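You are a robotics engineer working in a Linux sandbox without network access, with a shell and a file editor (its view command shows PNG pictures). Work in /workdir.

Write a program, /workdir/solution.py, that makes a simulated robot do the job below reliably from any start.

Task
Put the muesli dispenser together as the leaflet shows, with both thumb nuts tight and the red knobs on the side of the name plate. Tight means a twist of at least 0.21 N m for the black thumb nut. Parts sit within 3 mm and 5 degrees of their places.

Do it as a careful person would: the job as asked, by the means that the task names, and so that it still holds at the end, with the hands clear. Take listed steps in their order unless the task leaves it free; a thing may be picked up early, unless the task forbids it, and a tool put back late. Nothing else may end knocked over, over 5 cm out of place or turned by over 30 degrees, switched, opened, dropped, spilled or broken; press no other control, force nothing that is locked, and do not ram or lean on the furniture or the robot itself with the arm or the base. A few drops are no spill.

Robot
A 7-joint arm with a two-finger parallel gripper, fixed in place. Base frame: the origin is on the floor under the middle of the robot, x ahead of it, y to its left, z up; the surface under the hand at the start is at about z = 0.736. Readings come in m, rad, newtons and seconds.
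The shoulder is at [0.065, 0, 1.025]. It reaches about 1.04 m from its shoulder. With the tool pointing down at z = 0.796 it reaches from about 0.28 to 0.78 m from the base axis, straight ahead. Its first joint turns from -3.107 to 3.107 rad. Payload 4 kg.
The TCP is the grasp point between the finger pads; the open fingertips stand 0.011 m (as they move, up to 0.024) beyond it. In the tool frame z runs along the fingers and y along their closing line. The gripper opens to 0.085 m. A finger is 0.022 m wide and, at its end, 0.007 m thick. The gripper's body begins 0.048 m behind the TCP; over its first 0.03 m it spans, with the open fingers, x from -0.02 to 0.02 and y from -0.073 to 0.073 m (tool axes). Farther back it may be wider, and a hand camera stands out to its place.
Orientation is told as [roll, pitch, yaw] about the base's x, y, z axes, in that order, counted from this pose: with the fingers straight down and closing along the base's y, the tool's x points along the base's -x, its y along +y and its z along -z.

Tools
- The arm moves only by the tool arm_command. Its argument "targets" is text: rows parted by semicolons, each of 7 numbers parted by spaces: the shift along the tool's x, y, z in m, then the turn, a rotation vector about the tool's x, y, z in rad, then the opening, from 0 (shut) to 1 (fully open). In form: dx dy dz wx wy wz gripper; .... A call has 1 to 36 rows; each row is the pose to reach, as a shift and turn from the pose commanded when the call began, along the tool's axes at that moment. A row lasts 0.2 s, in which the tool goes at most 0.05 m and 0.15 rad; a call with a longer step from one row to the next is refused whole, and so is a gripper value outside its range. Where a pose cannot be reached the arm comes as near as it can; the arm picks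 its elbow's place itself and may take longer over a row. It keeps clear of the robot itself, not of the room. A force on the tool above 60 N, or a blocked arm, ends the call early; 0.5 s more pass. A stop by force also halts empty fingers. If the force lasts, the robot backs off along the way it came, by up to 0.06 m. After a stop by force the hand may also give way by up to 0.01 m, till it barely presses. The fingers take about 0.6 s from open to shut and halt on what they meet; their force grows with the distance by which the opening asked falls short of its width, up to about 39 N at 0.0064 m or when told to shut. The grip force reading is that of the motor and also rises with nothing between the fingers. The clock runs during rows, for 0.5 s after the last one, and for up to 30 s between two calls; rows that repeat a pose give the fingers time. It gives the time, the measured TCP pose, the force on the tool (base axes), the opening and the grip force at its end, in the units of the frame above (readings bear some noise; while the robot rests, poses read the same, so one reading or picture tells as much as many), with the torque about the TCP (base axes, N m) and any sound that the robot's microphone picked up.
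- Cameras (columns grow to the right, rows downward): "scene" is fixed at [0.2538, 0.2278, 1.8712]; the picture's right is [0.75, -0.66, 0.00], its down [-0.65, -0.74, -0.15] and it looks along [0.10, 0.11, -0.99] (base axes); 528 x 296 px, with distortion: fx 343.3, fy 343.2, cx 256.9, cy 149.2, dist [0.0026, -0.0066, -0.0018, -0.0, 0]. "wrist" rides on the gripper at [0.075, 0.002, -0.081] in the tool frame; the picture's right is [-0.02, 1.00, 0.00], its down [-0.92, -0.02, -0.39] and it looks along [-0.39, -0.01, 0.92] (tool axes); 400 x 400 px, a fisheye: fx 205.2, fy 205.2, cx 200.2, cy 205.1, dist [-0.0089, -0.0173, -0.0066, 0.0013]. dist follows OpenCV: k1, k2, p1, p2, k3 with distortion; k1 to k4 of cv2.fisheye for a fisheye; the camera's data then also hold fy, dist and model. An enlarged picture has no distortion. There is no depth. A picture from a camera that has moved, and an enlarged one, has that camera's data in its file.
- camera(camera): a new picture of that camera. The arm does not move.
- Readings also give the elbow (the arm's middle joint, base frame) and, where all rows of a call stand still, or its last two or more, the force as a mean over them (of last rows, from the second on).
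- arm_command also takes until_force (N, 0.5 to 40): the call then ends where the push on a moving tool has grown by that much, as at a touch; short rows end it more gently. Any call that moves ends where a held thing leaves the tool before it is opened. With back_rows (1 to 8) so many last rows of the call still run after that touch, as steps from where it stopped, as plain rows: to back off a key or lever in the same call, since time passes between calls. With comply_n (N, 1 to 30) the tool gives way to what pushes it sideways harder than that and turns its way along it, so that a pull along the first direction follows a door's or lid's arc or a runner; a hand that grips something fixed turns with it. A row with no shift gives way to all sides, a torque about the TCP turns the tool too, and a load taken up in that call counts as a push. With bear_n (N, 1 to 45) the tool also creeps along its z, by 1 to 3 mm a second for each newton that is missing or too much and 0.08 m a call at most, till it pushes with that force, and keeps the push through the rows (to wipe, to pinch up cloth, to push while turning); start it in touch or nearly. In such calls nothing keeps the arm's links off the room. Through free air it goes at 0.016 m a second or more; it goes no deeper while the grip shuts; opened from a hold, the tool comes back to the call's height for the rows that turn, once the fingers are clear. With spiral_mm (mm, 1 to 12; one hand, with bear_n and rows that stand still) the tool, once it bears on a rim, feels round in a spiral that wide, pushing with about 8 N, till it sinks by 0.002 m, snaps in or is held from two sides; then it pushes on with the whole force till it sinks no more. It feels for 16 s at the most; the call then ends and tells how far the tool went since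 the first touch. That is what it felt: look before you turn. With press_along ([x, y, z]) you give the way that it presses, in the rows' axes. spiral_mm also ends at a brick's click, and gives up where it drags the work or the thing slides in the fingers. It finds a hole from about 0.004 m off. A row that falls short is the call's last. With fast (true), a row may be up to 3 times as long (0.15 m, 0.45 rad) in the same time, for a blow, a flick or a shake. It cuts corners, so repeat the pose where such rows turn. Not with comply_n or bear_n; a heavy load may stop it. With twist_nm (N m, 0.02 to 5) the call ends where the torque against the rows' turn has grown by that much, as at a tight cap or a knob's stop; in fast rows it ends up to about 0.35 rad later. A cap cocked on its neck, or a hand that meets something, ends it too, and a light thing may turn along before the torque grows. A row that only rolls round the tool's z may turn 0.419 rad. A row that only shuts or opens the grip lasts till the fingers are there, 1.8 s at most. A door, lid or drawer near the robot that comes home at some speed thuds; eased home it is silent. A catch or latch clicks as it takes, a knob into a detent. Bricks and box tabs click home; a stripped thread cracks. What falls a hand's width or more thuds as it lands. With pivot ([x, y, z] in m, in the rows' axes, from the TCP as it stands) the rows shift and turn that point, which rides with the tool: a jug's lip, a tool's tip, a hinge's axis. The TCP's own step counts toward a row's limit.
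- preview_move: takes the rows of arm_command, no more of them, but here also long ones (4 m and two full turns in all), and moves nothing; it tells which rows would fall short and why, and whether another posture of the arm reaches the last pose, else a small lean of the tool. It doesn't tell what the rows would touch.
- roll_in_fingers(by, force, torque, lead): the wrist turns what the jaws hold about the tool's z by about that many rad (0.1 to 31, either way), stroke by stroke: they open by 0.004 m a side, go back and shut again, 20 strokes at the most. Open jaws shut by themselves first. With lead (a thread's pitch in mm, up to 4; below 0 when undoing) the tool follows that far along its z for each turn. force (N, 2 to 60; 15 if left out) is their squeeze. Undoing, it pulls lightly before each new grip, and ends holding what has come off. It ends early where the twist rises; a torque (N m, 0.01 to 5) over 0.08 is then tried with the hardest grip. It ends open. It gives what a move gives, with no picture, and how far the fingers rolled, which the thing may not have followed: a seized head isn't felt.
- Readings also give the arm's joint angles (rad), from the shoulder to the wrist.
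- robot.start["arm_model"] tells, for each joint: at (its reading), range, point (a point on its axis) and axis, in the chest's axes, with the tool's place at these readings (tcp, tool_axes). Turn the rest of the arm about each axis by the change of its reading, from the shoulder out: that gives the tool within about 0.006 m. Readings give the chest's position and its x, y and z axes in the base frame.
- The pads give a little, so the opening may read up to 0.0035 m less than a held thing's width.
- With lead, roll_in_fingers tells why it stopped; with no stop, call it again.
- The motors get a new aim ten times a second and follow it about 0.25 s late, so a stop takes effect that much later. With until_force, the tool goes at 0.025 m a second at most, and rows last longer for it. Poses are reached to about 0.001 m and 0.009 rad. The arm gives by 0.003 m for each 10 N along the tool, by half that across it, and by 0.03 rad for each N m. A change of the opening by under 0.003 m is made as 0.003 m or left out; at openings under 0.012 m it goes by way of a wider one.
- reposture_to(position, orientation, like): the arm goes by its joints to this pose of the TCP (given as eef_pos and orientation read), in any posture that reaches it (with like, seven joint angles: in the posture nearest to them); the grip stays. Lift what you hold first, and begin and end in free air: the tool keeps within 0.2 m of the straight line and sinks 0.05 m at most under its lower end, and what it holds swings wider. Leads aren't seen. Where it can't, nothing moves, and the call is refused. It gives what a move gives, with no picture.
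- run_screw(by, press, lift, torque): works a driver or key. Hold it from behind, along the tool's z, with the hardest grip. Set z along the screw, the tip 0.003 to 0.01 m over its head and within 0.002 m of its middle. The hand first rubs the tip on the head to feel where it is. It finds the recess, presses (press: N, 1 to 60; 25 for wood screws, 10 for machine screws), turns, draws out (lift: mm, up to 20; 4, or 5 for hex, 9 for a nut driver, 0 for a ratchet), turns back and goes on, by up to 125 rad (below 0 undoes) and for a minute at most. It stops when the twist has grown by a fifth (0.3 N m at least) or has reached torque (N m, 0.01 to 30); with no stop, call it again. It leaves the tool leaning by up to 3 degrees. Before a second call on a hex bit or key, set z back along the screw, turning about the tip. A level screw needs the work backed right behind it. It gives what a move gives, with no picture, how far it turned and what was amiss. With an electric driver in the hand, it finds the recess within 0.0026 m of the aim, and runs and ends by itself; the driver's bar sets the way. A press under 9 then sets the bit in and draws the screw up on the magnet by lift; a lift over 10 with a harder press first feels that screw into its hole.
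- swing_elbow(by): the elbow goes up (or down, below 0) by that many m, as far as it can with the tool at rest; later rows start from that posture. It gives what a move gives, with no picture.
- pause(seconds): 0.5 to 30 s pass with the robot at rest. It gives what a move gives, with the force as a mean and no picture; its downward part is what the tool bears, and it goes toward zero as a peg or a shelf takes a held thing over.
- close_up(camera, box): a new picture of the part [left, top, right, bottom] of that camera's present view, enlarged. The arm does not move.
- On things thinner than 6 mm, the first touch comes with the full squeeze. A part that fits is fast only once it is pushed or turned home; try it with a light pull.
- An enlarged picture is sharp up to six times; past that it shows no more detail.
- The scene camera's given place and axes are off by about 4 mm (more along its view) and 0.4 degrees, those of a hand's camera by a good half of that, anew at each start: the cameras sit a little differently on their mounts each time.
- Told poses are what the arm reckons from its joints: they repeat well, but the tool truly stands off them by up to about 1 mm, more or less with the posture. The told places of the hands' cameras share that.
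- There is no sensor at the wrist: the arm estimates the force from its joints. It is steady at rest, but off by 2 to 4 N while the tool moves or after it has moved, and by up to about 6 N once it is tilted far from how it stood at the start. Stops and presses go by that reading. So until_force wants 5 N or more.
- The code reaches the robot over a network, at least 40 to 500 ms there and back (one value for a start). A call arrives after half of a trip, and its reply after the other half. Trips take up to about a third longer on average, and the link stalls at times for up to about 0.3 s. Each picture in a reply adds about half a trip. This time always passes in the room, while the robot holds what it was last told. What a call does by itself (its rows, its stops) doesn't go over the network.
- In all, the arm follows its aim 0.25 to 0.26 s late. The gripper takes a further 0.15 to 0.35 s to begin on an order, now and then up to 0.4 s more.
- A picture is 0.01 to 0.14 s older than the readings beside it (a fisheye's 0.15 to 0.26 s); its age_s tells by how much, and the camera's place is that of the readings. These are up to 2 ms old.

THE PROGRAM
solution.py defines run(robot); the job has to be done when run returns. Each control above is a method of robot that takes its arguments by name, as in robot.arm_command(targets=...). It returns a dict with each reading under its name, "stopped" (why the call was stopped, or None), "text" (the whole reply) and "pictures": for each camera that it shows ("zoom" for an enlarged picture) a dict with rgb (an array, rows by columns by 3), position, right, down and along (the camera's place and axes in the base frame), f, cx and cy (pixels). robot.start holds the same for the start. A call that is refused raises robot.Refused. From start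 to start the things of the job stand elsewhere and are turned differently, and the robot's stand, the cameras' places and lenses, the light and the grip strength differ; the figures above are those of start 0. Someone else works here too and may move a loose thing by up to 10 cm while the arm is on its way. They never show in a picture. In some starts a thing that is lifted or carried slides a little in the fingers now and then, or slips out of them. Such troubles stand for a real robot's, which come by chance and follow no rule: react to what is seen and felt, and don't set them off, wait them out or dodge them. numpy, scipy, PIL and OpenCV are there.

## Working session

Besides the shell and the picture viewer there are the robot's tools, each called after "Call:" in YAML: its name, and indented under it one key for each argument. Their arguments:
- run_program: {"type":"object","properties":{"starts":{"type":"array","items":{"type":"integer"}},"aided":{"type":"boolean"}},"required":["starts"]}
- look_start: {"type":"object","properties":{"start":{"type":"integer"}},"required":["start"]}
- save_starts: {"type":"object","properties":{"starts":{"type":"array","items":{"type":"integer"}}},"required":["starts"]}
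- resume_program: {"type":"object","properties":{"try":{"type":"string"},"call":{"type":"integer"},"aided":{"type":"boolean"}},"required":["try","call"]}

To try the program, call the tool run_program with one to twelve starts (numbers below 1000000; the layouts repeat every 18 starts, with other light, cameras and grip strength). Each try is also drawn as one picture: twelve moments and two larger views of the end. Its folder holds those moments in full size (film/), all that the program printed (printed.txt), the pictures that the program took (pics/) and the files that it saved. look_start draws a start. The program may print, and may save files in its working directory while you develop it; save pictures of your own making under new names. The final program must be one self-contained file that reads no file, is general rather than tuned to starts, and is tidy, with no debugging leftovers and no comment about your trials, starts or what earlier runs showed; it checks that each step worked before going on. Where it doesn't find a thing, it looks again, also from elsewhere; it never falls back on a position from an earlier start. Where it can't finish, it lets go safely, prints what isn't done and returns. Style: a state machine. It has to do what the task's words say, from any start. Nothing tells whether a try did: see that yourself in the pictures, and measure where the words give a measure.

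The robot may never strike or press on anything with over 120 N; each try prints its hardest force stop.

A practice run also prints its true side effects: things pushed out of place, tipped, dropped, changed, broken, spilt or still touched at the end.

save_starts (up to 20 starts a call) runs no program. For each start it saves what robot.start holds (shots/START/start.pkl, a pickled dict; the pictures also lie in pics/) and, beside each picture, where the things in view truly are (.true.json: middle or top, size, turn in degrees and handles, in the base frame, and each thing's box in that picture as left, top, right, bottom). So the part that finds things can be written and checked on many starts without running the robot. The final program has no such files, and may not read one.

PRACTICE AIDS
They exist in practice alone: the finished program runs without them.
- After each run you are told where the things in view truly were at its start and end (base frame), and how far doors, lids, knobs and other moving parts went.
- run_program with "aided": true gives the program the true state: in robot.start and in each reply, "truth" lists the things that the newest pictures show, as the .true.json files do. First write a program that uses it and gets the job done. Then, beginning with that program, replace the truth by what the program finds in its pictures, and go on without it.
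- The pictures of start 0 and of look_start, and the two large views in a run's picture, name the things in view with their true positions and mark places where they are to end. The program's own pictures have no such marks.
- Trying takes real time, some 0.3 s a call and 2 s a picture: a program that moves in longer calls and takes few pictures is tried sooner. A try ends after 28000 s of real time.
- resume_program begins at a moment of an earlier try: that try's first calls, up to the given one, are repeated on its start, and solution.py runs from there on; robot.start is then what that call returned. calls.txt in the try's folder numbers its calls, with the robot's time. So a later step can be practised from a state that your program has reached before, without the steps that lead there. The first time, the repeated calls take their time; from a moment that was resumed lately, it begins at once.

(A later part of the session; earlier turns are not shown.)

```bash
cd /workdir && cat src/h_job.py
```

```text
# ------------------------------------------------------------------- the job

TABLE_ABOUT = 0.74
IN_HAND = (2 * MM, 0.3 * MM, 1 * MM, 0.7 * DEG, 3 * DEG, 0.3 * DEG, 0)
SAGGING = (2.5 * MM, 0.4 * MM, 1.5 * MM, 2 * DEG, 3 * DEG, 1.5 * DEG, 0)
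ON_STUD = (0.7 * MM, 0.7 * MM, 1.5 * MM, 0, 0, 0.1, 0)
STANDING = (1.5 * MM, 1.5 * MM, 0.5 * MM, 0, 0, 0.5 * DEG, 0)
NUDGES = np.vstack([(0, 0), circle(1.3, 6)[[0, 3, 1, 4, 2, 5]], circle(2.3, 12)[1::2]])
CLOCKWISE, TIGHT = -1, 0.25
MOST_ATTEMPTS = 16


class Trouble(Exception):
    """A step did not go as planned. The place, if there is one, wants another look."""

    def __init__(self, message, place=None):
        super().__init__(message)
        self.place = place


@dataclass
class Errand:
    """One part is taken in a grip, to its seat (turned into a like pose) or to a spot on the table."""
    part: Body
    grip: Grip
    turned: np.ndarray = None
    spot: np.ndarray = None
    misses: int = 0
    height: float = 0.0


class Job:
    """A state machine: each state is a method that gives the next state, or None at the end."""

    def __init__(self, robot):
        self.arm = Arm(robot)
        self.room = Room(TABLE_ABOUT)
        self.steps = leaflet_steps()
        self.built = {"base": np.eye(4)}
        self.grips = {}
        self.errand = self.load = self.gripped = self.focus = self.anchor = None
        self.surveyed = False
        self.views, self.mirages = [], []
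        self.attempts = 0

    def run(self):
        state = self.unfold
        while state:
            try:
                state = self.enter(state)
            except (Trouble, self.arm.robot.Refused) as trouble:
                print(f"{state.__name__}: {trouble}")
                self.focus = getattr(trouble, "place", None)
                self.attempts += 1
                state = None if state == self.finish else self.recover if self.attempts < MOST_ATTEMPTS else self.finish
        print("Not done: " + ", ".join(step.name for step in self.steps) if self.steps else "The dispenser is put together.")

    def enter(self, state):
        return state()

    # ---- what is known

    @property
    def step(self):
        return self.steps[0]

    @property
    def scale(self):
        return self.room.stand.size * MM

    @property
    def part(self):
        return self.errand.part

    @property
    def grip(self):
        return self.errand.grip

    @property
    def entry(self):
        """The height over its seat at which the part of the present step is still free."""
        return self.step.entry * self.scale + 4 * MM

    @property
    def short(self):
        return self.step.short * self.scale

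    @property
    def lead(self):
        """How far a nut sinks for each radian."""
        return THREAD_PITCH * self.scale / (2 * math.pi)

    def held(self):
        return self.load.at(self.arm.pose @ self.load.pose)

    def height(self):
        return self.held().position[2] - self.seat()[2, 3]

    def seat(self):
        """Where the part of the present step belongs."""
        return self.room.stand.pose @ self.built[self.step.support] @ frame(np.array(self.step.seat) * self.scale)

    def goals(self):
        """The poses in which the part of the present step may be let go."""
        turns = WHEEL_TURNS if self.step.kind == "wheel" else (0,)
        return [self.seat() @ frame(UP * self.short, turn(Y * angle * DEG)) for angle in turns]

    def turned_to(self, pose):
        return frame(rotation=(inverse(self.seat()) @ pose)[:3, :3])

    def aim(self, x=0.0, y=0.0, z=0.0, tilt=(0, 0, 0)):
        """A pose for the load, set off from its seat; after each miss the aim lies a little elsewhere."""
        nudge = NUDGES[self.errand.misses] * self.step.play * MM
        return raised(self.seat() @ frame((*nudge, 0)) @ self.errand.turned @ frame((x, y, 0), turn(tilt)), z)

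    def tool_for(self, pose):
        return pose @ inverse(self.load.pose)

    def sits(self, part, distance, angle):
        off, askew = misfit(part.kind, part.pose, self.seat())
        return off < distance and askew < angle

    def on_stud(self, part):
        offset = part.position - self.seat()[:3, 3]
        return part.kind == "nut" and norm(offset[:2]) < 3 * MM and self.sits(part, self.entry, 15 * DEG)

    def wanted(self):
        """The loose parts that the present step can use, the nearest to its seat first."""
        return sorted((body for body in self.room.loose if body.kind == self.step.kind),
                      key=lambda body: norm(body.position - self.seat()[:3, 3]))

    def missing(self):
        kinds = [step.kind for step in self.steps]
        for body in self.room.loose:
            kinds.remove(body.kind)
        return kinds

    def middle_bearing(self):
        """The scene camera looks at the middle of the work."""
        eye = told_pose(self.arm.lenses["scene"].data)
        return bearing_of(eye[:3, 3] + eye[:3, 2] * (self.room.table - eye[2, 3]) / eye[2, 2])[0]

    # ---- moving

    def expect(self, stopped, goal):
        distance, angle = gap_between(self.arm.pose, goal)
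        if stopped or distance > 6 * MM or angle > 3 * DEG:
            raise Trouble(stopped or "the arm fell short")

    def move(self, goal, **options):
        self.expect(self.arm.line(goal, **options), goal)

    def travel(self, goal):
        arm = self.arm
        legs = self.room.route(arm.pose, goal, arm.opening, self.load)
        if legs is None:
            raise Trouble("there is no free way")
        pace = 0.7 if self.load else 1.0
        rows = [pose for leg in legs if max(gap_between(leg[0], leg[-1])) > 1e-4 for pose in paced(leg, pace)]
        self.expect(arm.follow(rows + [goal] * 2), goal)

    def touch(self, goal, speed, force=8):
        """Go toward the goal; tells whether something was met on the way."""
        stopped = self.arm.line(goal, speed=speed, rest=0, touching=True, until_force=force)
        if self.load and not self.holds():
            raise Trouble("the part left the fingers")
        return bool(stopped)

    def holds(self):
        return self.arm.opening > 1 * MM and abs(self.arm.opening - self.grip.width) < 5 * MM

    def lookout(self, bearing, radius, height=0.39, lean=15 * DEG, spin=0.0):
        room = self.room
        pose = within_reach(pose_of([bearing, radius, room.table + height, 0, -lean, spin]))
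        for _ in range(12):
            if room.free_space(pose, self.arm.opening, room.bodies(), limit=0.04) < 0.03:
                pose = within_reach(raised(pose, 0.02))
        return pose

    def let_go(self, pose):
        """Leave the part in that pose and draw the fingers away."""
        arm = self.arm
        self.part.pose, self.load = pose, None
        self.room.loose.append(self.part)
        arm.grip(self.grip.gape)
        self.move(within_reach(self.grip.drawn_off(arm.pose, 0.05)), speed=0.06)

    # ---- looking

    def views_of(self, body):
        views = [self.arm.look(body.point(sight[:3]), sight[3] * body.size * MM) for sight in KINDS[body.kind].sights]
        return [view for view in views if view]

    def look_down(self, outward):
        spot = (self.arm.pose @ self.arm.eye)[:3, 3] * (1, 1, 0) + UP * self.room.table
        return self.arm.look(spot + unit((spot - SHOULDER) * (1, 1, 0)) * outward, 0.23)

    def charts(self):
        """A chart of all that was looked over, and one of the place in question if there is one."""
        table = self.room.table
        sheets = [Sheet(view, table) for view in self.views]
        near = None if self.focus is None else Chart(sheets, table, self.focus, 0.3)
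        middle = np.mean([sheet.eye for sheet in sheets], 0)
        return Chart(sheets, table, middle, 0.66) if self.surveyed else near, near

    def fit_stand(self, views, others):
        """Find the stand near to where it was last seen well, or else where it was pushed."""
        room = self.room
        stand = room.stand.at(raised(self.anchor, room.table - self.anchor[2, 3]))
        others = room.bodies(but=room.stand) + others
        fit = near = Fit(stand, views, others, stand.pose, STANDING)
        if fit.count > 40:
            if fit.share < 0.6:
                fit = likelier(fit, Fit(stand, views, others, stand.pose, ON_TABLE, 14 * MM))
            if fit.share < 0.3:
                raise Trouble("the base is not where it was", stand.position)
            room.stand = fit.body
            if fit.share > 0.75 and (fit is not near or gap_between(fit.body.pose, stand.pose)[0] > 2 * MM):
                self.anchor = fit.body.pose
        return fit

    def fit_part(self, part, views):
        """Find how a loose part lies; it may also be turned so that it looks nearly the same."""
        others, about = self.room.bodies(but=part), frame(part.centre)
        freedom = ON_TABLE if self.room.rests(part) else LOOSE
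        if self.on_stud(part):
            part, freedom = part.at(upright(part.position, yaw_of(part.pose))), ON_STUD
        fit = best_seen(Fit(start, views, others, about, freedom) for start in lookalikes(part))
        if fit.share < 0.7:
            fit = likelier(fit, Fit(fit.body, views, others, about, LOOSE, 10 * MM))
        return fit

    def fit_load(self, views):
        """Find how the part sits in the fingers."""
        tool, freedom = self.arm.pose, SAGGING if KINDS[self.load.kind].sags else IN_HAND
        held = self.load.at(tool @ self.gripped)
        fit, slid = fit_in_fingers(held, tool @ self.grip.pinch, freedom, views, self.room.bodies())
        if slid:
            self.gripped = inverse(tool) @ fit.body.pose
        if fit.share < 0.3:
            raise Trouble("the part is not seen in the fingers")
        self.load = fit.body.at(inverse(tool) @ fit.body.pose)
        return fit

    def fit_seated(self, part, views):
        """Find how a part lies that should be on its seat."""
        self.fit_stand(views, [])
        seat, others, axis = self.seat(), self.room.bodies(but=part), KINDS[part.kind].axis
        home = frame(seat[:3, 3], turn(shortest_turn(part.pose[:3, :3] @ axis, seat[:3, :3] @ axis)) @ part.pose[:3, :3])
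        freedom = np.array(SEATED) + np.r_[0, 0, 0, axis, 0] * (10 * DEG if KINDS[part.kind].spins else 0)
        fit = likelier(Fit(part.at(home), views, others, home, freedom, 3 * MM),
                       Fit(part, views, others, part.pose, LOOSE, 6 * MM))
        for lift, *tilt in ON_RAILS if part.kind == "pan" else ():
            cocked = home @ frame(UP * lift * MM, turn(np.array([*tilt, 0]) * DEG))
            fit = likelier(fit, Fit(part.at(cocked), views, others, cocked, ON_TABLE, 5 * MM), 0.04)
        part.pose = fit.body.pose
        return fit

    def measure(self):
        """Look at the load and the stand; gives the load's height over its seat."""
        views = self.views_of(self.held())
        self.fit_load(views)
        self.fit_stand(views, [self.held()])
        return self.height()

    def sightings(self, kind, chart, near):
        """Fits for the parts of a kind, with their merits, in batches: the likelier ways of lying first."""
        stand, bodies = self.room.stand, self.room.bodies()
        body = Body(kind, SHAPES[kind], frame(), stand.size)
        rests = rest_poses(body)
        for poses in (rests[:1], rests[1:]):
            yield best_fits([place for pose in poses for place in chart.places(pose, 6, bodies)], self.views, bodies)
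        if kind == self.step.kind:
            places = [(0.6, body.at(raised(self.seat(), height))) for height in (0, self.entry - 4 * MM)]
            yield best_fits(places, self.views, bodies, LOOSE)
        if near:
            for poses, heights in ((rests, np.arange(1, 25, 2) * LAYER), (tilted_poses(body), (0, 3 * LAYER))):
                places = [place for pose in poses for place in near.places(pose, 3, [stand], 3, heights=heights)]
                over = [place for place in places if (np.abs(stand.local(place[1].centre)[:2]) < PLATE_HALF).all()]
                for some in (over, [place for place in places if place not in over]):
                    yield best_fits(some, self.views, bodies, LOOSE)

    def find(self, kind, charts):
        """Note the missing parts of a kind. A doubtful sighting counts only once the whole table was looked over."""
        room, count, rated, found = self.room, self.missing().count(kind), [], []
        for batch, sightings in enumerate(self.sightings(kind, *charts) if count else ()):
            for merit, fit in sightings:
                fit.share -= 0.15 * sum(fit.body.is_like(mirage) for mirage in self.mirages)
                if fit.share > SURE or self.surveyed:
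                    rated.append((merit + fit.share - 0.08 * min(batch, 3), fit))
            found = []
            for _, fit in sorted(rated, key=lambda pair: -pair[0]):
                others = room.loose + [other.body for other in found]
                apart = all(norm(fit.body.centre - other.centre) > 0.02 for other in others)
                if len(found) < count and apart and clearance(fit.body, [room.stand] + others) > -3 * MM:
                    found.append(fit)
            if sum(fit.share > SURE for fit in found) == count:
                break
        room.loose += [fit.body for fit in found]
        return found

    def doubt(self, part, why):
        """Forget a part, so that it is looked for anew."""
        self.room.loose.remove(part)
        self.mirages.append(part)
        return Trouble(why, part.centre)

    # ---- choosing an errand

    def direct_errand(self, parts):
        for goal in self.goals():
            best, bound = None, math.inf
            for part in parts:
                plan = self.room.transfer(part, goal, self.entry, self.grips[part.kind], bound)
                if plan:
                    bound, grip, part.pose, left = plan
                    best = Errand(part, grip, self.turned_to(left))
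            if best:
                return best
        return None

    def errand_aside(self, part, rest, next_grips=()):
        """An errand to a pose of rest on a free spot, where one of the next grips can be taken."""
        room, obstacles = self.room, self.room.bodies(but=part)
        takers = room.workable(part, APPROACH, ranked(self.grips[part.kind], part.kind, part.pose, rest.pose), obstacles, 8)
        for ways in room.standings(part, rest) if takers else ():
            best, bound = None, math.inf
            for there in ways:
                later = min([grip.cost + room.stance(grip, there, APPROACH, obstacles)[0] for grip in next_grips], default=0)
                plan = later < bound and room.transfer(part, there.pose, APPROACH, takers, bound - later)
                if plan:
                    bound, best = plan[0] + later, plan
            if best:
                part.pose = best[2]
                return Errand(part, best[1], spot=best[3])
        return None

    def errand_to_regrip(self, part):
        """An errand that stands a part where it can be taken in a grip that suits its seat."""
< truncated lines 342-412 >
...s, [], (*ON_TABLE[:2], 0.01, 0, 0, 0.1, 0.04))
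        if not room.stand:
            raise Trouble("the base is not in sight")
        facing = self.middle_bearing() - math.pi / 2 + np.arange(-45, 45, 1.2) * DEG
        places = [place for size in np.arange(0.83, 1.04, 0.025) for place in
                  chart.places(Body("leaflet", SHAPES["leaflet"], frame(), size), 1, yaws=facing)]
        room.leaflet = best_body(places, self.views, [room.stand], (*ON_TABLE[:6], 0.02))
        return self.calibrate

    def calibrate(self):
        room, views = self.room, []
        bearing, radius = bearing_of(room.stand.position)
        for spin, height, lean, inward in ((2.4, 0.27, 0, 0), (1.3, 0.22, 0.3, 0.1), (0, 0.36, 0.1, 0),
                                           (-1.3, 0.22, 0, 0.03), (-2.4, 0.26, 0.4, 0.1)):
            self.travel(self.lookout(bearing, min(radius - inward, 0.58), height, lean, spin))
            views += self.views_of(room.stand)
        calibrate(self.arm.lenses["wrist"], [room.stand], views + nearest_views(self.views, room.stand, 4), [])
        if min(share_seen(room.stand, [view], []) for view in views) < 0.45:
            self.arm.lenses["wrist"].error = np.eye(4)
            raise Trouble("the base is not where it was")
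        room.table, self.anchor = room.stand.position[2], room.stand.pose
        if room.leaflet:
            leaflet = room.leaflet.at(raised(room.leaflet.pose, room.table - room.leaflet.position[2]))
            room.leaflet = best_body([(1, leaflet)], self.views, [room.stand], (*ON_TABLE[:6], 0.02)) or leaflet
        self.grips = {kind: grips_for(kind, room.stand.size) for kind in KINDS}
        return self.find_parts

    def look_about(self):
        self.views, self.surveyed = [], False
        bearing, radius = bearing_of(self.focus)
        for aside, inward in ((-0.11, 0.12), (0, 0), (0.11, 0.12)):
            self.travel(self.lookout(bearing + aside / radius, np.clip(radius - inward, 0.33, 0.62)))
            self.views += filter(None, [self.arm.look(self.focus * (1, 1, 0) + UP * self.room.table, 0.23)])
        return self.review

    def review(self):
        """Forget the parts that are no longer where they were, and follow the stand if it was moved."""
        room = self.room
        for body in [room.stand] + room.loose:
            others = room.bodies(but=body)
            fit = Fit(body, nearest_views(self.views, body, 3), others, body.pose, SEATED, 3 * MM, 2 * MM)
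            if fit.count > 30 and fit.share < 0.45:
                if body is room.stand:
                    room.stand = best_body(self.charts()[0].places(resting(body), 3), self.views, others, ON_TABLE) or body
                    self.anchor = room.stand.pose
                else:
                    room.loose.remove(body)
        return self.find_parts

    def find_parts(self):
        charts = self.charts()
        for kind in ("deck", "pan", "grate", "hopper", "lid", "chute", "wheel", "nut"):
            self.find(kind, charts)
        self.room.note_top()
        if self.missing() and not self.surveyed:
            return self.survey
        if self.step.kind in self.missing() or self.missing() and not self.attempts:
            raise Trouble("not in sight: " + ", ".join(self.missing()), self.seat()[:3, 3] if self.attempts % 2 else None)
        self.focus = None
        return self.choose

    # ---- states: taking a part

    def choose(self):
        self.errand, self.views = None, []
        if not self.steps:
            return self.finish
        if self.arm.twisted:
            self.straighten(bearing_of(self.arm.pose[:3, 3])[0])
        if self.focus is not None:
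            return self.look_about
        if self.step.kind in self.missing():
            return self.survey
        if self.step.kind != "nut" and self.sits(self.wanted()[0], 6 * MM, 8 * DEG):
            return self.inspect
        return self.plan

    def plan(self):
        self.attempts += 1
        if self.attempts > MOST_ATTEMPTS:
            return self.finish
        parts = self.wanted()
        strays = [part for part in parts if not self.room.rests(part)]
        self.errand = next(filter(None, self.errands(strays[:1] or parts)), None)
        if not self.errand:
            raise self.doubt((strays or parts)[0], f"there is no way to take the {self.step.name}")
        return self.approach

    def approach(self):
        room, part, views = self.room, self.part, []
        for height in (OVERVIEW, APPROACH):
            self.travel(within_reach(self.grip.drawn_off(part.pose @ self.grip.pose, height)))
            if height == OVERVIEW:
                self.arm.raise_elbow()
                self.arm.grip(self.grip.gape)
            fresh = self.views_of(part)
            views += fresh
            found = self.fit_part(part, views).body
            if share_seen(found, fresh, room.bodies(but=part)) < 0.45:
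                raise self.doubt(part, f"the {part.kind} is not where it was")
            turned, part.pose = gap_between(found.pose, part.pose)[1], found.pose
            if self.on_stud(part):
                part.pose = upright(part.position, yaw_of(part.pose))
            if turned > 40 * DEG or not room.admits(part.pose @ self.grip.pose, self.grip.gape, part):
                return self.plan
        return self.grasp

    def grasp(self):
        arm, tool = self.arm, self.part.pose @ self.grip.pose
        self.touch(tool, 0.025, force=10)
        if gap_between(arm.pose, tool)[0] > 4 * MM:
            raise Trouble("something is in the fingers' way")
        arm.grip(0)
        if not self.holds():
            raise Trouble("the fingers missed")
        self.room.loose.remove(self.part)
        self.gripped = frame((inverse(arm.pose) @ tool)[:3, 3] * (1, 0, 1)) @ inverse(self.grip.pose)
        self.load = self.part.at(self.gripped)
        return self.tighten if self.on_stud(self.part) else self.lift

    def lift(self):
        above = raised(self.arm.pose, APPROACH)
        if self.room.rests(self.part):
            self.move(above, speed=0.08)
        elif self.touch(above, 0.025, force=15):
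            raise Trouble("the part is caught")
        self.fit_load(self.views_of(self.held()))
        return self.bring if self.errand.spot is None else self.set_down

    def set_down(self):
        spot = self.errand.spot
        self.travel(within_reach(self.tool_for(raised(spot, 0.03))))
        self.fit_load(self.views_of(self.held()))
        if not self.touch(self.tool_for(raised(spot, 4 * MM)), 0.025):
            self.touch(self.tool_for(raised(spot, -1 * MM)), 0.006)
        self.let_go(spot)
        return self.choose

    # ---- states: fitting a part

    def bring(self):
        self.travel(within_reach(self.tool_for(self.aim(z=self.entry + HOVER))))
        return self.align

    def align(self):
        arm = self.arm
        for attempt in range(6):
            low = self.measure() < self.entry + 4 * MM
            miss = np.linalg.norm((self.held().corners() - self.load.at(self.aim()).corners())[:, :2], axis=1).max()
            if not self.room.admits(self.tool_for(self.aim(z=self.short + 1 * MM)), self.grip.width):
                raise Trouble("the part has slid too far in the fingers")
            if low and miss < (0.4 * self.step.play + 0.25 * attempt) * MM:
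                break
            # The arm makes no very short moves, so each correction goes by way of a pose higher up.
            above, goal = (self.tool_for(self.aim(z=self.entry + more)) for more in (8 * MM, 0))
            self.expect(arm.follow(paced([arm.pose, above], 0.2) + paced([above, goal], 0.15) + [goal]), goal)
        return self.start_thread if self.step.kind == "nut" else self.insert

    def insert(self):
        for x, y, z, *tilt in CORNER_FIRST if self.step.kind == "pan" else ((0, 0, self.step.short + 3, 0, 0),):
            met = self.touch(self.tool_for(self.aim(x * MM, y * MM, z * self.scale, np.array([*tilt, 0]) * DEG)), 0.015)
        if not met or self.height() < self.short + 5 * MM:
            self.touch(self.tool_for(self.aim(z=self.short - 0.7 * MM)), 0.006)
        # A part that sticks again and again deep in its guide is let go; the check after that decides.
        leeway = max(self.short + 1 * MM, 2.7 * MM, min(self.errand.misses, 3) * self.entry / 14)
        return self.release if self.measure() < leeway else self.retry

    def retry(self):
        self.move(raised(self.arm.pose, max(self.entry - self.height(), 4 * MM)), speed=0.04)
        if self.errand.misses + 1 == len(NUDGES):
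            raise Trouble("the part does not go home")
        self.errand.misses += 1
        return self.align

    def stroke(self, direction):
        """Swing the hand about the stud as far as it is free to go; clockwise, it sinks with the thread.

        Gives the angle, and whether the twist on the way rose to that of a tight nut.
        """
        arm, errand, aims = self.arm, self.errand, []
        lead, watch = (self.lead, {"twist_nm": TIGHT}) if direction == CLOCKWISE else (0, {})
        for angle in np.arange(0, 3.3, 0.1):
            aim = self.aim(z=max(errand.height - lead * angle, 0), tilt=UP * direction * angle)
            tool = self.tool_for(aim)
            if aims and (strain(tool) > 0.6 or direction * polar_of(tool)[5] > 1.6
                         or self.room.free_space(tool, self.grip.gape, self.room.bodies(), limit=2 * MM) < 0):
                break
            aims.append(aim)
        tools = [self.tool_for(aim) for aim in aims]
        stopped = arm.follow(paced([arm.pose] + tools, 1.0), touching=True, **watch)
        resisted = bool(stopped) and ("twist" in stopped or "torque" in stopped)
        if resisted:
            reached = np.argmin([gap_between(arm.pose, tool)[1] for tool in tools])
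            stopped = arm.follow(paced([arm.pose] + tools[reached + 1:-1] + tools[-1:], 1.0), touching=True)
        self.expect(stopped, tools[-1])
        errand.turned, errand.height = self.turned_to(aims[-1]), aims[-1][2, 3] - self.seat()[2, 3]
        return 0.1 * (len(aims) - 1), resisted

    def start_thread(self):
        """Press the nut on the stud, turn it, and try with a light pull whether the thread has taken."""
        errand, turned = self.errand, self.errand.turned
        self.touch(self.tool_for(self.aim(z=self.entry - 8 * MM)), 0.005, force=6)
        errand.height = self.height()
        self.stroke(CLOCKWISE)
        self.move(self.tool_for(self.aim(z=errand.height + 1 * MM)), speed=0.005, touching=True)
        if not self.touch(self.tool_for(self.aim(z=errand.height + 6 * MM)), 0.004, force=6):
            errand.turned = turned
            return self.retry
        self.move(self.tool_for(self.aim(z=errand.height + 0.5 * MM)), speed=0.005, touching=True)
        self.let_go(raised(self.seat() @ errand.turned, errand.height))
        return self.plan

    def tighten(self):
        """Run the nut down its whole thread, and on till it resists in two strokes in a row."""
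        arm, errand, turned, resisted = self.arm, self.errand, 0.0, []
        errand.turned, errand.height = self.turned_to(self.part.pose), max(self.height(), 0)
        self.load = self.load.at(inverse(arm.pose) @ self.aim(z=errand.height))
        for _ in range(80):
            angle, hard = self.stroke(CLOCKWISE)
            turned, resisted = turned + angle, resisted + [hard]
            if turned > THREAD_TURN and all(resisted[-2:]) or turned > 1.5 * THREAD_TURN:
                break
            arm.grip(self.grip.gape)
            self.stroke(-CLOCKWISE)
            arm.grip(0)
            if not self.holds():
                raise Trouble("the nut left its stud")
        if not any(resisted[-4:]):
            print(f"The fingers slip on the {self.step.name} before the twist reads {TIGHT} N m.")
        self.let_go(self.aim())
        return self.check

    def release(self):
        self.let_go(self.held().pose)
        return self.check

    def seen_home(self):
        part = self.wanted()[0]
        self.views += self.views_of(part)
        fit = self.fit_seated(part, self.views)
        if fit.share < 0.3:
            raise Trouble(f"the {self.step.name} is not seen in its place", part.centre)
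        return self.sits(part, (1.5 if part.kind == "nut" else 2.6) * MM, 4 * DEG)

    def check(self):
        """A glossy part shows too little from one side."""
        return self.accept if self.seen_home() and not self.part.shape.glossy else self.inspect

    def inspect(self):
        """Look at the seat from a little way off."""
        part = self.wanted()[0]
        bearing, radius = bearing_of(part.centre)
        top = part.corners()[:, 2].max() - self.room.table
        self.travel(self.lookout(bearing, radius - 0.15, top + 0.06, 25 * DEG))
        return self.accept if self.seen_home() else self.plan

    def accept(self):
        room, part = self.room, self.wanted()[0]
        local, seat = inverse(room.stand.pose) @ part.pose, inverse(room.stand.pose) @ self.seat()
        self.built[self.step.name] = upright((*local[:2, 3], seat[2, 3]), wrap(yaw_of(local), math.pi))
        room.loose.remove(part)
        room.stand = room.stand.joined(part)
        self.steps.pop(0)
        self.attempts, self.mirages = 0, []
        return self.choose

    # ---- states: when something went wrong, and the end

    def recover(self):
        arm = self.arm
        if self.errand:
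            self.grip.cost += 0.1
        if self.load and self.holds() and self.errand.spot is None:
            self.errand.spot = self.spot_for_load()
            if not self.touch(within_reach(raised(arm.pose, APPROACH)), 0.025, force=12):
                if arm.twisted:
                    self.straighten(bearing_of(arm.pose[:3, 3])[0])
                return self.set_down
        if self.errand and self.focus is None:
            self.focus = (self.held() if self.load else self.part).centre
        self.empty_hand()
        self.errand = None
        if arm.twisted:
            self.straighten(bearing_of(arm.pose[:3, 3])[0])
        return self.survey if self.focus is None else self.look_about

    def empty_hand(self):
        """Lower what is held till it rests, open the fingers and draw them up."""
        arm = self.arm
        if self.load and self.holds():
            arm.line(raised(arm.pose, self.room.table - self.held().bottom), speed=0.025, until_force=8)
        self.load = None
        if arm.asked == 0:
            arm.grip(max(self.grip.gape, arm.opening + 0.012))
        clear = self.grip.drawn_off(arm.pose, APPROACH) if self.errand else raised(arm.pose, 0.02)
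        arm.line(within_reach(clear), speed=0.025, until_force=15)

    def finish(self):
        self.empty_hand()
        self.travel(self.lookout(self.middle_bearing() + 0.9, 0.46, 0.45))


def run(robot):
    Job(robot).run()
```

```bash
cd /workdir && sed -n 338,416p src/h_job.py
```

```text
        return None

    def errand_to_regrip(self, part):
        """An errand that stands a part where it can be taken in a grip that suits its seat."""
        for goal in self.goals():
            ranking = ranked(self.grips[part.kind], part.kind, goal)
            grips = self.room.workable(part.at(goal), self.entry, ranking, self.room.bodies(but=part), 6)
            if grips:
                return self.errand_aside(part, resting(part), grips)
        return None

    def errand_for_room(self, part):
        """An errand that takes a loose neighbour out of the hand's way."""
        room, obstacles = self.room, self.room.bodies(but=part)
        grips = ranked(self.grips[part.kind], part.kind, part.pose)
        if not room.workable(part, APPROACH, grips, obstacles, 1):
            for neighbour in sorted(room.loose, key=lambda body: norm(body.centre - part.centre))[1:5]:
                obstacles.remove(neighbour)
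                if room.workable(part, APPROACH, grips, obstacles, 1):
                    return self.errand_aside(neighbour, resting(neighbour))
        return None

    def errands(self, parts):
        """What can be done for the present step, the surest first."""
        toppled = [part for part in parts if misfit(part.kind, part.pose, upright(part.position, yaw_of(part.pose)))[1] > 1]
        yield self.direct_errand([part for part in parts if part not in toppled])
        yield from map(self.errand_to_regrip, parts)
        for part in toppled:
            yield self.errand_aside(part, resting(part))
            yield self.direct_errand([part])
            for rest in rest_poses(part)[1:]:
                grips = [grip for _, grip in ranked(self.grips[part.kind], part.kind, rest.pose, frame())[:8]]
                yield grips and self.errand_aside(part, rest, grips)
        yield from map(self.errand_for_room, parts)

    def spot_for_load(self):
        """A pose in which the held part can be put down: on a free spot, or else where it was."""
        for ways in self.room.standings(self.part, resting(self.part)):
            stances = [self.room.stance(self.grip, there, APPROACH, self.room.bodies()) for there in ways]
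            pose = min(stances, key=lambda stance: stance[0])[1]
            if pose is not None:
                return pose
        return self.part.pose

    # ---- states: finding things

    def straighten(self, bearing):
        """Go up into free air, and there to the posture with the elbow on top."""
        arm = self.arm
        height = 0.42 + (arm.pose[2, 3] - self.held().bottom if self.load else 0)
        arm.line(within_reach(raised(arm.pose, max(self.room.table + height - arm.pose[2, 3], 0))), speed=0.15)
        arm.reposture(self.lookout(bearing, 0.45, height))

    def unfold(self):
        arm = self.arm
        if arm.joints[1] < 0 or abs(arm.joints[2]) > 0.6:
            self.straighten(self.middle_bearing())
        arm.line(within_reach(raised(arm.pose, max(self.room.table + 0.39 - arm.pose[2, 3], 0))), speed=0.2)
        return self.survey

    def survey(self):
        self.views, self.surveyed = self.views[:3] if self.focus is not None else [], True
        middle = self.middle_bearing() + (0, 7, -7)[self.attempts % 3] * DEG
        for radius, lean, bearings, outwards in ((0.6, 15, (55, 33, 11, -11, -33, -55), (0.04, 0.26)),
                                                 (0.35, 0, (-51, -17, 17, 51), (-0.02,))):
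            for bearing in bearings:
                self.travel(self.lookout(middle + bearing * DEG, radius, lean=lean * DEG))
                self.views += filter(None, map(self.look_down, outwards))
        return self.review if self.grips else self.find_base

    def find_base(self):
        room, chart = self.room, self.charts()[0]
        self.arm.lenses["wrist"].ground = np.median([np.median(view.image[::8, ::8], (0, 1)) for view in self.views], 0)
        places = chart.places(Body("base", SHAPES["base"], frame(), 0.96), 3)
        room.stand = best_body(places, self.views, [], (*ON_TABLE[:2], 0.01, 0, 0, 0.1, 0.04))
        if not room.stand:
            raise Trouble("the base is not in sight")
        facing = self.middle_bearing() - math.pi / 2 + np.arange(-45, 45, 1.2) * DEG
        places = [place for size in np.arange(0.83, 1.04, 0.025) for place in
```

```bash
cd /workdir && cat src/a_geom.py src/f_arm.py src/g_plan.py
```

```text
import copy
import functools
import itertools
import math
from dataclasses import dataclass

import cv2
import numpy as np
from scipy.spatial import ConvexHull
from scipy.spatial.transform import Rotation

MM = 0.001
DEG = math.pi / 180
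UP = np.array([0.0, 0.0, 1.0])


# ------------------------------------------------------------------ geometry

def unit(v):
    v = np.asarray(v, float)
    return v / np.maximum(np.linalg.norm(v, axis=-1, keepdims=True), 1e-12)


def norm(v):
    return float(np.linalg.norm(v))


def wrap(angle, period=2 * math.pi):
    return (angle + period / 2) % period - period / 2


def turn(vector):
    """Rotation matrix of a rotation vector."""
    return cv2.Rodrigues(np.asarray(vector, float))[0]


def turn_vector(matrix):
    return Rotation.from_matrix(matrix).as_rotvec()


def frame(position=(0, 0, 0), rotation=None):
    pose = np.eye(4)
    pose[:3, 3] = position
    if rotation is not None:
        pose[:3, :3] = rotation
    return pose


def upright(position, yaw=0.0):
    return frame(position, turn(UP * yaw))


def inverse(pose):
    return np.linalg.inv(pose)


def carry(pose, points):
    """Points given in a frame, told in that frame's parent."""
    return np.asarray(points, float) @ pose[:3, :3].T + pose[:3, 3]


def shifted(pose, shift):
    return frame(pose[:3, 3] + shift, pose[:3, :3])


def raised(pose, height):
    return shifted(pose, UP * height)


def swung(pose, point, angle):
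    """The pose turned about the vertical through a point."""
    return upright(point, angle) @ shifted(pose, -point)


def yaw_of(pose):
    return math.atan2(pose[1, 0] - pose[0, 1], pose[0, 0] + pose[1, 1])


def lean_of(pose):
    return math.acos(np.clip(pose[2, 2], -1, 1))


def shortest_turn(start, end):
    """Rotation vector that takes one direction into another."""
    axis = np.cross(start, end) + (1e-11, 0, 0)
    return unit(axis) * math.atan2(norm(axis), np.dot(start, end))


def gap_between(a, b):
    """Distance and angle between two poses."""
    return norm(a[:3, 3] - b[:3, 3]), norm(turn_vector(a[:3, :3].T @ b[:3, :3]))


def blend(a, b, share):
    spin = turn_vector(a[:3, :3].T @ b[:3, :3])
    return frame(a[:3, 3] + share * (b[:3, 3] - a[:3, 3]), a[:3, :3] @ turn(spin * share))


# ----------------------------------------------------------------------- arm

SHOULDER = np.array([0.06, 0.0, 1.025])
UPPER_ARM, FOREARM, HAND_LENGTH = 0.4208, 0.3143, 0.3095
STRETCH = 0.727
ROW_SHIFT, ROW_TURN, ROW_TIME, MOST_ROWS = 0.046, 0.138, 0.2, 36


def bearing_of(point):
    """Bearing and distance of a point from the first joint's axis."""
    offset = point - SHOULDER
    return math.atan2(offset[1], offset[0]), norm(offset[:2])


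def polar_of(pose):
    """A tool pose as bearing, radius, height, lean (two numbers) and spin, about the first joint."""
    bearing, radius = bearing_of(pose[:3, 3])
    axes = turn(-UP * bearing) @ pose[:3, :3]
    lean = shortest_turn(-UP, axes[:, 2])
    axes = turn(-lean) @ axes
    return np.array([bearing, radius, pose[2, 3], lean[0], lean[1], math.atan2(axes[1, 0], axes[0, 0])])


def pose_of(polar):
    bearing, radius, height, lean_x, lean_y, spin = polar
    position = (SHOULDER[0] + radius * math.cos(bearing), radius * math.sin(bearing), height)
    return frame(position, turn(UP * bearing) @ turn([lean_x, lean_y, 0]) @ turn(UP * spin) @ np.diag([1.0, -1, -1]))


def wrist_of(pose):
    return pose[:3, 3] - HAND_LENGTH * pose[:3, 2]


def joints_for(pose):
    """The joint angles for a tool pose with the elbow on top, or None out of reach."""
    wrist = wrist_of(pose) - SHOULDER
    span = norm(wrist)
    if not 0.26 < span < STRETCH:
        return None
    bend = math.acos((span ** 2 - UPPER_ARM ** 2 - FOREARM ** 2) / (2 * UPPER_ARM * FOREARM))
    rise = math.acos(wrist[2] / span) - math.asin(FOREARM * math.sin(bend) / span)
    bearing = math.atan2(wrist[1], wrist[0])
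    hand = (turn(UP * bearing) @ turn([0, rise + bend, 0])).T @ pose[:3, :3] @ np.diag([-1.0, -1, 1])
    flip = 1 if hand[0, 2] > -0.1 * abs(hand[1, 2]) else -1
    return np.array([bearing, rise, 0.0, bend, -math.atan2(flip * hand[1, 2], flip * hand[0, 2]),
                     flip * math.acos(np.clip(hand[2, 2], -1, 1)), -math.atan2(flip * hand[2, 1], -flip * hand[2, 0])])


def strain(pose):
    """A cost that grows toward the ends of the joints' ranges and for a straight wrist; infinite beyond the ends."""
    joints = joints_for(pose)
    if joints is None or joints[1] < 0.05 or abs(joints[5]) >= 2.0 or abs(joints[6]) > 2.85:
        return math.inf
    if abs(polar_of(pose)[5] - joints[6]) > 1.7:
        return math.inf
    straight = np.clip(0.5 - joints[5], 0, 0.4) * (1 + abs(joints[4]))
    return max(0, 0.6 - joints[3]) + max(0, abs(joints[6]) - 2.4) + 2 * max(0, joints[5] - 1.85) + straight


def within_reach(pose):
    """The pose, drawn in or out and leaned as far as it takes to reach it with the upper arm ahead."""
    polar = polar_of(pose)
    for _ in range(150):
        joints = joints_for(pose_of(polar))
        if joints is None:
            polar[1] -= math.copysign(0.003, norm(wrist_of(pose_of(polar)) - SHOULDER) - 0.5)
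        elif joints[5] >= 2.0:
            polar[4] -= 0.01
        elif joints[1] < 0.05:
            polar[1] += 0.003
        else:
            break
    return pose_of(polar)


def arm_spheres(pose):
    """Points along the upper arm and the forearm."""
    joints = joints_for(pose)
    wrist = wrist_of(pose)
    if joints is None:
        return np.linspace(SHOULDER, wrist, 16)
    elbow = SHOULDER + UPPER_ARM * turn(UP * joints[0]) @ turn([0, joints[1], 0]) @ UP
    return np.vstack([np.linspace(SHOULDER, elbow, 8)[3:], np.linspace(elbow, wrist, 9)])


def paced(path, pace):
    """One pose a row along a finely given path, at that share of top speed, eased at both ends."""
    gaps = [gap_between(a, b) for a, b in zip(path, path[1:])]
    clock = np.cumsum([0] + [max(shift / ROW_SHIFT, angle / ROW_TURN, 1e-9) for shift, angle in gaps]) / pace
    count = math.ceil(clock[-1]) + (2 if clock[-1] * pace > 0.2 else 0)
    speeds = np.minimum(np.minimum(np.arange(count), np.arange(count)[::-1]) + 1, 3)
    poses = []
    for moment in np.cumsum(speeds) / speeds.sum() * clock[-1]:
        k = int(np.clip(np.searchsorted(clock, moment), 1, len(path) - 1))
        poses.append(blend(path[k - 1], path[k], (moment - clock[k - 1]) / (clock[k] - clock[k - 1])))
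    return poses


class Arm:
    """Moves the tool to poses in the base frame, and takes pictures."""

    def __init__(self, robot):
        self.robot = robot
        self.note(robot.pause(seconds=0.5))
        self.asked = 1.0
        self.lenses = {name: Lens(name, robot.camera(camera=name)["pictures"][name]) for name in ("wrist", "scene")}
        self.mount = inverse(self.pose) @ told_pose(self.lenses["wrist"].data)
        self.mount_readings = 1

    def note(self, reply):
        axes = Rotation.from_euler("xyz", reply["orientation"]).as_matrix() @ np.diag([-1.0, 1, -1])
        self.pose, self.give = frame(reply["eef_pos"], axes), np.eye(4)
        self.opening = reply["gripper_width"]
        self.joints = np.array(reply["joint angles"])
        self.torque = np.array(reply["torque"])
        return reply["stopped"]

    @property
    def hand(self):
        return hand_at(self.pose, self.opening)

    @property
    def twisted(self):
        """Whether the arm is far from the posture that the plans count on."""
        return self.joints[1] < -0.1 or abs(self.joints[2]) > 1.2 or abs(self.joints[4]) > 1.8

    @property
    def eye(self):
        """The wrist camera's pose in the tool's frame."""
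        return self.mount @ self.lenses["wrist"].error

    def follow(self, poses, touching=False, **options):
        """Run the poses as rows. Gives why the arm stopped early, or None.

        Rows count from the pose last ordered, from which a tool that touches something may stand off.
        """
        while poses:
            rows, ordered = [np.zeros(6)], self.pose @ self.give
            for step in inverse(ordered) @ np.array(poses[:MOST_ROWS]):
                row = np.concatenate([step[:3, 3], turn_vector(step[:3, :3])])
                if norm(row[:3] - rows[-1][:3]) > 1.06 * ROW_SHIFT or norm(row[3:] - rows[-1][3:]) > 1.06 * ROW_TURN:
                    break
                rows.append(row)
            if len(rows) == 1:
                poses = paced([ordered, poses[0]], 0.5) + poses[1:]
                continue
            stopped = self.send(rows[1:], poses[len(rows) - 2] if touching else None, **options)
            if stopped:
                return stopped
            poses = poses[len(rows) - 1:]
        return None

    def send(self, rows, ordered, **options):
        targets = "; ".join(" ".join(f"{value:.5f}" for value in (*row, self.asked)) for row in rows)
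        stopped = self.note(self.robot.arm_command(targets=targets, **options))
        if ordered is not None and not stopped and gap_between(self.pose, ordered)[0] < 0.01:
            self.give = inverse(self.pose) @ ordered
        return stopped

    def line(self, goal, speed=0.12, rest=1, **options):
        return self.follow(paced([self.pose, goal], speed * ROW_TIME / ROW_SHIFT) + [goal] * rest, **options)

    def reposture(self, goal):
        """Go to the pose by the joints, ending with the elbow on top."""
        angles = Rotation.from_matrix(goal[:3, :3] @ np.diag([-1.0, 1, -1])).as_euler("xyz")
        try:
            self.note(self.robot.reposture_to(position=goal[:3, 3].tolist(), orientation=angles.tolist(),
                                              like=joints_for(goal).tolist()))
        except self.robot.Refused:
            return False
        return True

    def raise_elbow(self):
        if abs(self.joints[2]) > 0.8 and self.joints[5] > 0.4:
            self.note(self.robot.swing_elbow(by=0.3))

    def grip(self, opening):
        self.asked = float(np.clip(opening / FULL_OPENING, 0, 1))
        self.send([np.zeros(6)] * 3, self.pose @ self.give)

    def look(self, point, radius, camera="wrist"):
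        """An enlarged picture of a ball about the point, or None if the camera can't show it."""
        lens = self.lenses[camera]
        eye = self.pose @ self.eye if camera == "wrist" else told_pose(lens.data) @ lens.error
        local = carry(inverse(eye), point)
        if local[2] < 0.45 * norm(local):
            return None
        try:
            picture = self.robot.close_up(camera=camera, box=lens.box(local, radius))["pictures"]["zoom"]
        except self.robot.Refused:
            return None
        if camera == "wrist":
            # The camera's axes are told more finely than the tool's, so they give the tool's pose.
            self.mount_readings += 1
            if self.mount_readings < 16:
                self.mount = blend(self.mount, inverse(self.pose) @ told_pose(picture), 1 / self.mount_readings)
            self.pose = told_pose(picture) @ inverse(self.mount)
        return View(picture, lens, self.hand)


# ------------------------------------------------------------------ planning

HOVER, APPROACH, OVERVIEW, CRUISE = 0.025, 0.06, 0.15, 0.17
LEAST_SWING, MOST_LEAN, HALF_PAD = 0.6, 68 * DEG, 0.011


class Grip:
    """The tool's pose in a part's frame, with the width held and the opening before and after."""

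    def __init__(self, site, lean, side, size):
        scale, lean = size * MM, lean * DEG
        point, approach = np.array(site.point) * scale, np.array(site.approach, float)
        along, closing = turn(site.closing * lean) @ approach, side * site.closing
        self.width = site.width * scale
        self.gape = min(self.width + 2 * site.margin * MM, FULL_OPENING)
        # The square end of the pad is set over the point so that its leading corner just uses the room.
        pad = point - approach * (HALF_PAD * (math.cos(lean) + abs(math.sin(lean))) - site.room * scale)
        pad -= 0.6 * HALF_PAD * (along - approach * math.cos(lean))
        axes = np.column_stack([np.cross(closing, along), closing, along])
        self.pose = frame(pad - along * (fingertip(self.width) - HALF_PAD), axes)
        self.pinch = frame(carry(inverse(self.pose), point))
        self.cost = site.cost + (site.far_side_cost if side < 0 else 0)
        self.wall = -approach @ axes if site.width < 4 else None

    def drawn_off(self, tool, distance):
        """The tool taken off the part: along a thin wall, or else as near to straight up as the fingers allow."""
        way = way_up(tool) if self.wall is None else tool[:3, :3] @ self.wall
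        return raised(shifted(tool, way * min(distance, APPROACH)), max(distance - APPROACH, 0))


def grips_for(kind, size):
    """The grips in which only the pads meet the part; those on a thin wall are free by their sites."""
    part = Body(kind, SHAPES[kind], frame(), size)
    grips = [Grip(site, lean, side, size) for site in KINDS[kind].sites for lean in site.leans for side in SIDES]
    return [grip for grip in grips
            if grip.wall is not None or clearance(hand_at(grip.pose, grip.width + 4 * MM), [part]) > 0.5 * MM]


def awkwardness(tools):
    """A cost for a tool that leans, that closes on a slant or that has its camera underneath."""
    camera, slant, lean = tools[..., 2, 0], np.abs(tools[..., 2, 1]), np.arccos(np.clip(-tools[..., 2, 2], -1, 1))
    return np.where(lean < MOST_LEAN, 0.5 * lean + slant + 0.4 * np.maximum(-camera, 0), np.inf)


def ranked(grips, kind, *poses):
    """The grips that come from above in all these poses of a part, each with its least cost, cheapest first."""
    likes = KINDS[kind].likenesses()
    costs = [grip.cost + sum(awkwardness(pose @ likes @ grip.pose).min() for pose in poses) for grip in grips]
    return [(costs[k], grips[k]) for k in np.argsort(costs) if costs[k] < math.inf]


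def way_up(tool):
    """The steepest direction along the pads."""
    return unit(UP - tool[2, 1] * tool[:3, 1] - 0.01 * tool[:3, 2])


class Room:
    """What stands on the table, and which poses and ways are free for the arm."""

    def __init__(self, table):
        self.table = table
        self.stand = self.leaflet = None
        self.loose = []
        self.known_top = np.zeros((0, 2))

    def note_top(self):
        """The table reaches at least as far as the things that stand on it."""
        feet = np.vstack([self.known_top] + [body.corners()[:, :2] for body in self.bodies()])
        self.known_top = cv2.convexHull(feet.astype(np.float32))[:, 0]

    def rests(self, part):
        """Whether a part lies on the table in one of its steady ways."""
        ups = np.array([(rest.pose @ KINDS[part.kind].likenesses())[:, 2, :3] for rest in rest_poses(part)])
        return abs(part.bottom - self.table) < 3 * MM and (ups @ part.pose[2, :3]).max() > math.cos(1 * DEG)

    def bodies(self, but=None):
        return [body for body in (self.stand, self.leaflet, *self.loose) if body is not None and body is not but]

    def free_space(self, tool, opening, obstacles, load=None, limit=0.02):
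        """How near the arm, and a load given in the tool's frame, come to the obstacles."""
        least = limit
        for body in [hand_at(tool, opening)] + ([load.at(tool @ load.pose)] if load else []):
            if body.bottom < self.table + 0.5 * MM:
                return 0.0
            least = clearance(body, obstacles, least)
        spheres = arm_spheres(tool)
        return min([least] + [body.distance_to(spheres, least + 0.055) - 0.055 for body in obstacles])

    def admits(self, tool, opening, part=None):
        """Whether the hand can still get to a pose that was planned as free."""
        return strain(tool) < math.inf and self.free_space(tool, opening, self.bodies(but=part), limit=1 * MM) > -1 * MM

    def stance(self, grip, part, rise, obstacles, bound=math.inf):
        """The cheapest of a part's like poses for this grip, with the way in from above: (cost, pose)."""
        options = []
        swings = (-LEAST_SWING, LEAST_SWING) if part.kind == "nut" and part.position[2] > self.table + 0.1 else ()
        for pose in part.pose @ KINDS[part.kind].likenesses():
            tool = pose @ grip.pose
            if awkwardness(tool) < bound:
                poses = [tool, raised(tool, rise)] + [swung(tool, part.position, swing) for swing in swings]
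                options.append((max(map(strain, poses)) + awkwardness(tool) + 0.03 * abs(polar_of(tool)[5]), pose))
        best = (bound, None)
        for cost, pose in sorted(options, key=lambda option: option[0]):
            if cost >= best[0]:
                break
            tool = pose @ grip.pose
            space = self.free_space(tool, grip.width, obstacles, limit=0.012)
            for height in np.linspace(0, max(rise + HOVER, APPROACH), 4):
                if space > 1 * MM:
                    space = self.free_space(grip.drawn_off(tool, height), grip.gape, obstacles, limit=space)
            cost += 50 * (0.012 - space)
            if space > 1 * MM and cost < best[0]:
                best = (cost, pose)
        return best if best[1] is not None else (math.inf, None)

    def transfer(self, part, goal, rise, grips, bound=math.inf):
        """The best of the grips to take a part to a goal pose: (cost, grip, pose taken, pose left), or None."""
        obstacles, best = self.bodies(but=part), None
        for least, grip in ranked(grips, part.kind, part.pose, goal):
            if least >= bound:
                break
            take, taken = self.stance(grip, part, APPROACH, obstacles, bound - grip.cost)
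            if taken is not None:
                leave, left = self.stance(grip, part.at(goal), rise, obstacles, bound - grip.cost - take)
                if left is not None:
                    bound = grip.cost + take + leave
                    best = (bound, grip, taken, left)
        return best

    def workable(self, part, rise, ranking, obstacles, most):
        """The first few of the ranked grips that the arm can take on a part where it is."""
        fitting = (grip for _, grip in ranking if self.stance(grip, part, rise, obstacles)[1] is not None)
        return list(itertools.islice(fitting, most))

    def spots(self, part):
        """Free places for a part, on the stretch of table where things were seen standing."""
        low, high = self.known_top.min(0), self.known_top.max(0)
        rated = []
        for x, y in itertools.product(*[np.arange(a, b, 0.025) for a, b in zip(low, high)]):
            spot = np.array([x, y, self.table])
            if cv2.pointPolygonTest(self.known_top, (x, y), True) > part.reach and 0.33 < norm((spot - SHOULDER)[:2]) < 0.66:
                column = spot + np.outer((0.005, 0.05, 0.1, 0.15), UP)
                space = min(body.distance_to(column, 0.14) for body in self.bodies(but=part))
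                if space > part.reach:
                    rated.append((space - 0.03 * norm(spot - part.position), spot))
        chosen = []
        for _, spot in sorted(rated, key=lambda pair: -pair[0]):
            if all(norm(spot - other) > 0.08 for other in chosen):
                chosen.append(spot)
        return chosen[:5]

    def standings(self, part, rest):
        """For each free spot, the ways round in which a part can lie there in the given pose of rest."""
        yaws = [0.0] if len(yaws_for(rest)) == 1 else np.arange(0, 2 * math.pi, 30 * DEG)
        return [[part.at(upright(spot, yaw) @ rest.pose) for yaw in yaws] for spot in self.spots(part)]

    def route(self, start, goal, opening, load):
        """Legs of poses that lead up, across and down to the goal, or None."""
        obstacles = self.bodies()
        first, last = polar_of(start), polar_of(goal)

        def leg(a, b):
            count = 2 + int(max(np.abs(b - a) * (35, 50, 50, 12, 12, 8)))
            return [within_reach(pose_of(polar)) for polar in np.linspace(a, b, count)]

        def space_on(poses, limit):
            for pose in poses:
                limit = self.free_space(pose, opening, obstacles, load, limit) if limit > 0 else limit
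            return limit

        def lowest(pose):
            bodies = [hand_at(pose, opening)] + ([load.at(pose @ load.pose)] if load else [])
            return min(body.bottom for body in bodies)

        direct = leg(first, last)
        at_ends, near = space_on([start, goal], 0.025), gap_between(start, goal)[0] < 0.05
        if near or min(map(lowest, direct)) > self.table + CRUISE:
            if space_on(direct, 0.025) > (0.8 * max(at_ends, 0) if near else 0.024):
                return [direct]
        floor = self.table + CRUISE + max(pose[2, 3] - lowest(pose) for pose in direct)
        best = (0.0, None)
        for height in floor + np.arange(0, 0.36, 0.04):
            for drawn_in in (0, 0.1):
                over = [np.array([*end[:2], max(end[2], height), *end[3:]]) for end in (first, last)]
                inner = [end - (0, min(drawn_in, max(end[1] - 0.36, 0)), 0, 0, 0, 0) for end in over]
                corners = [first, over[0], *inner, over[1], last]
                legs = [leg(a, b) for a, b in zip(corners, corners[1:])]
                space = space_on(legs[1] + legs[2] + legs[3], 0.024) / 3
                if space > best[0]:
                    space = space_on(legs[0][1:] + legs[4][:-1], space)
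                if space > best[0] + 0.5 * MM:
                    best = (space, legs)
                if space > 0.007:
                    return legs
        return best[1]
```

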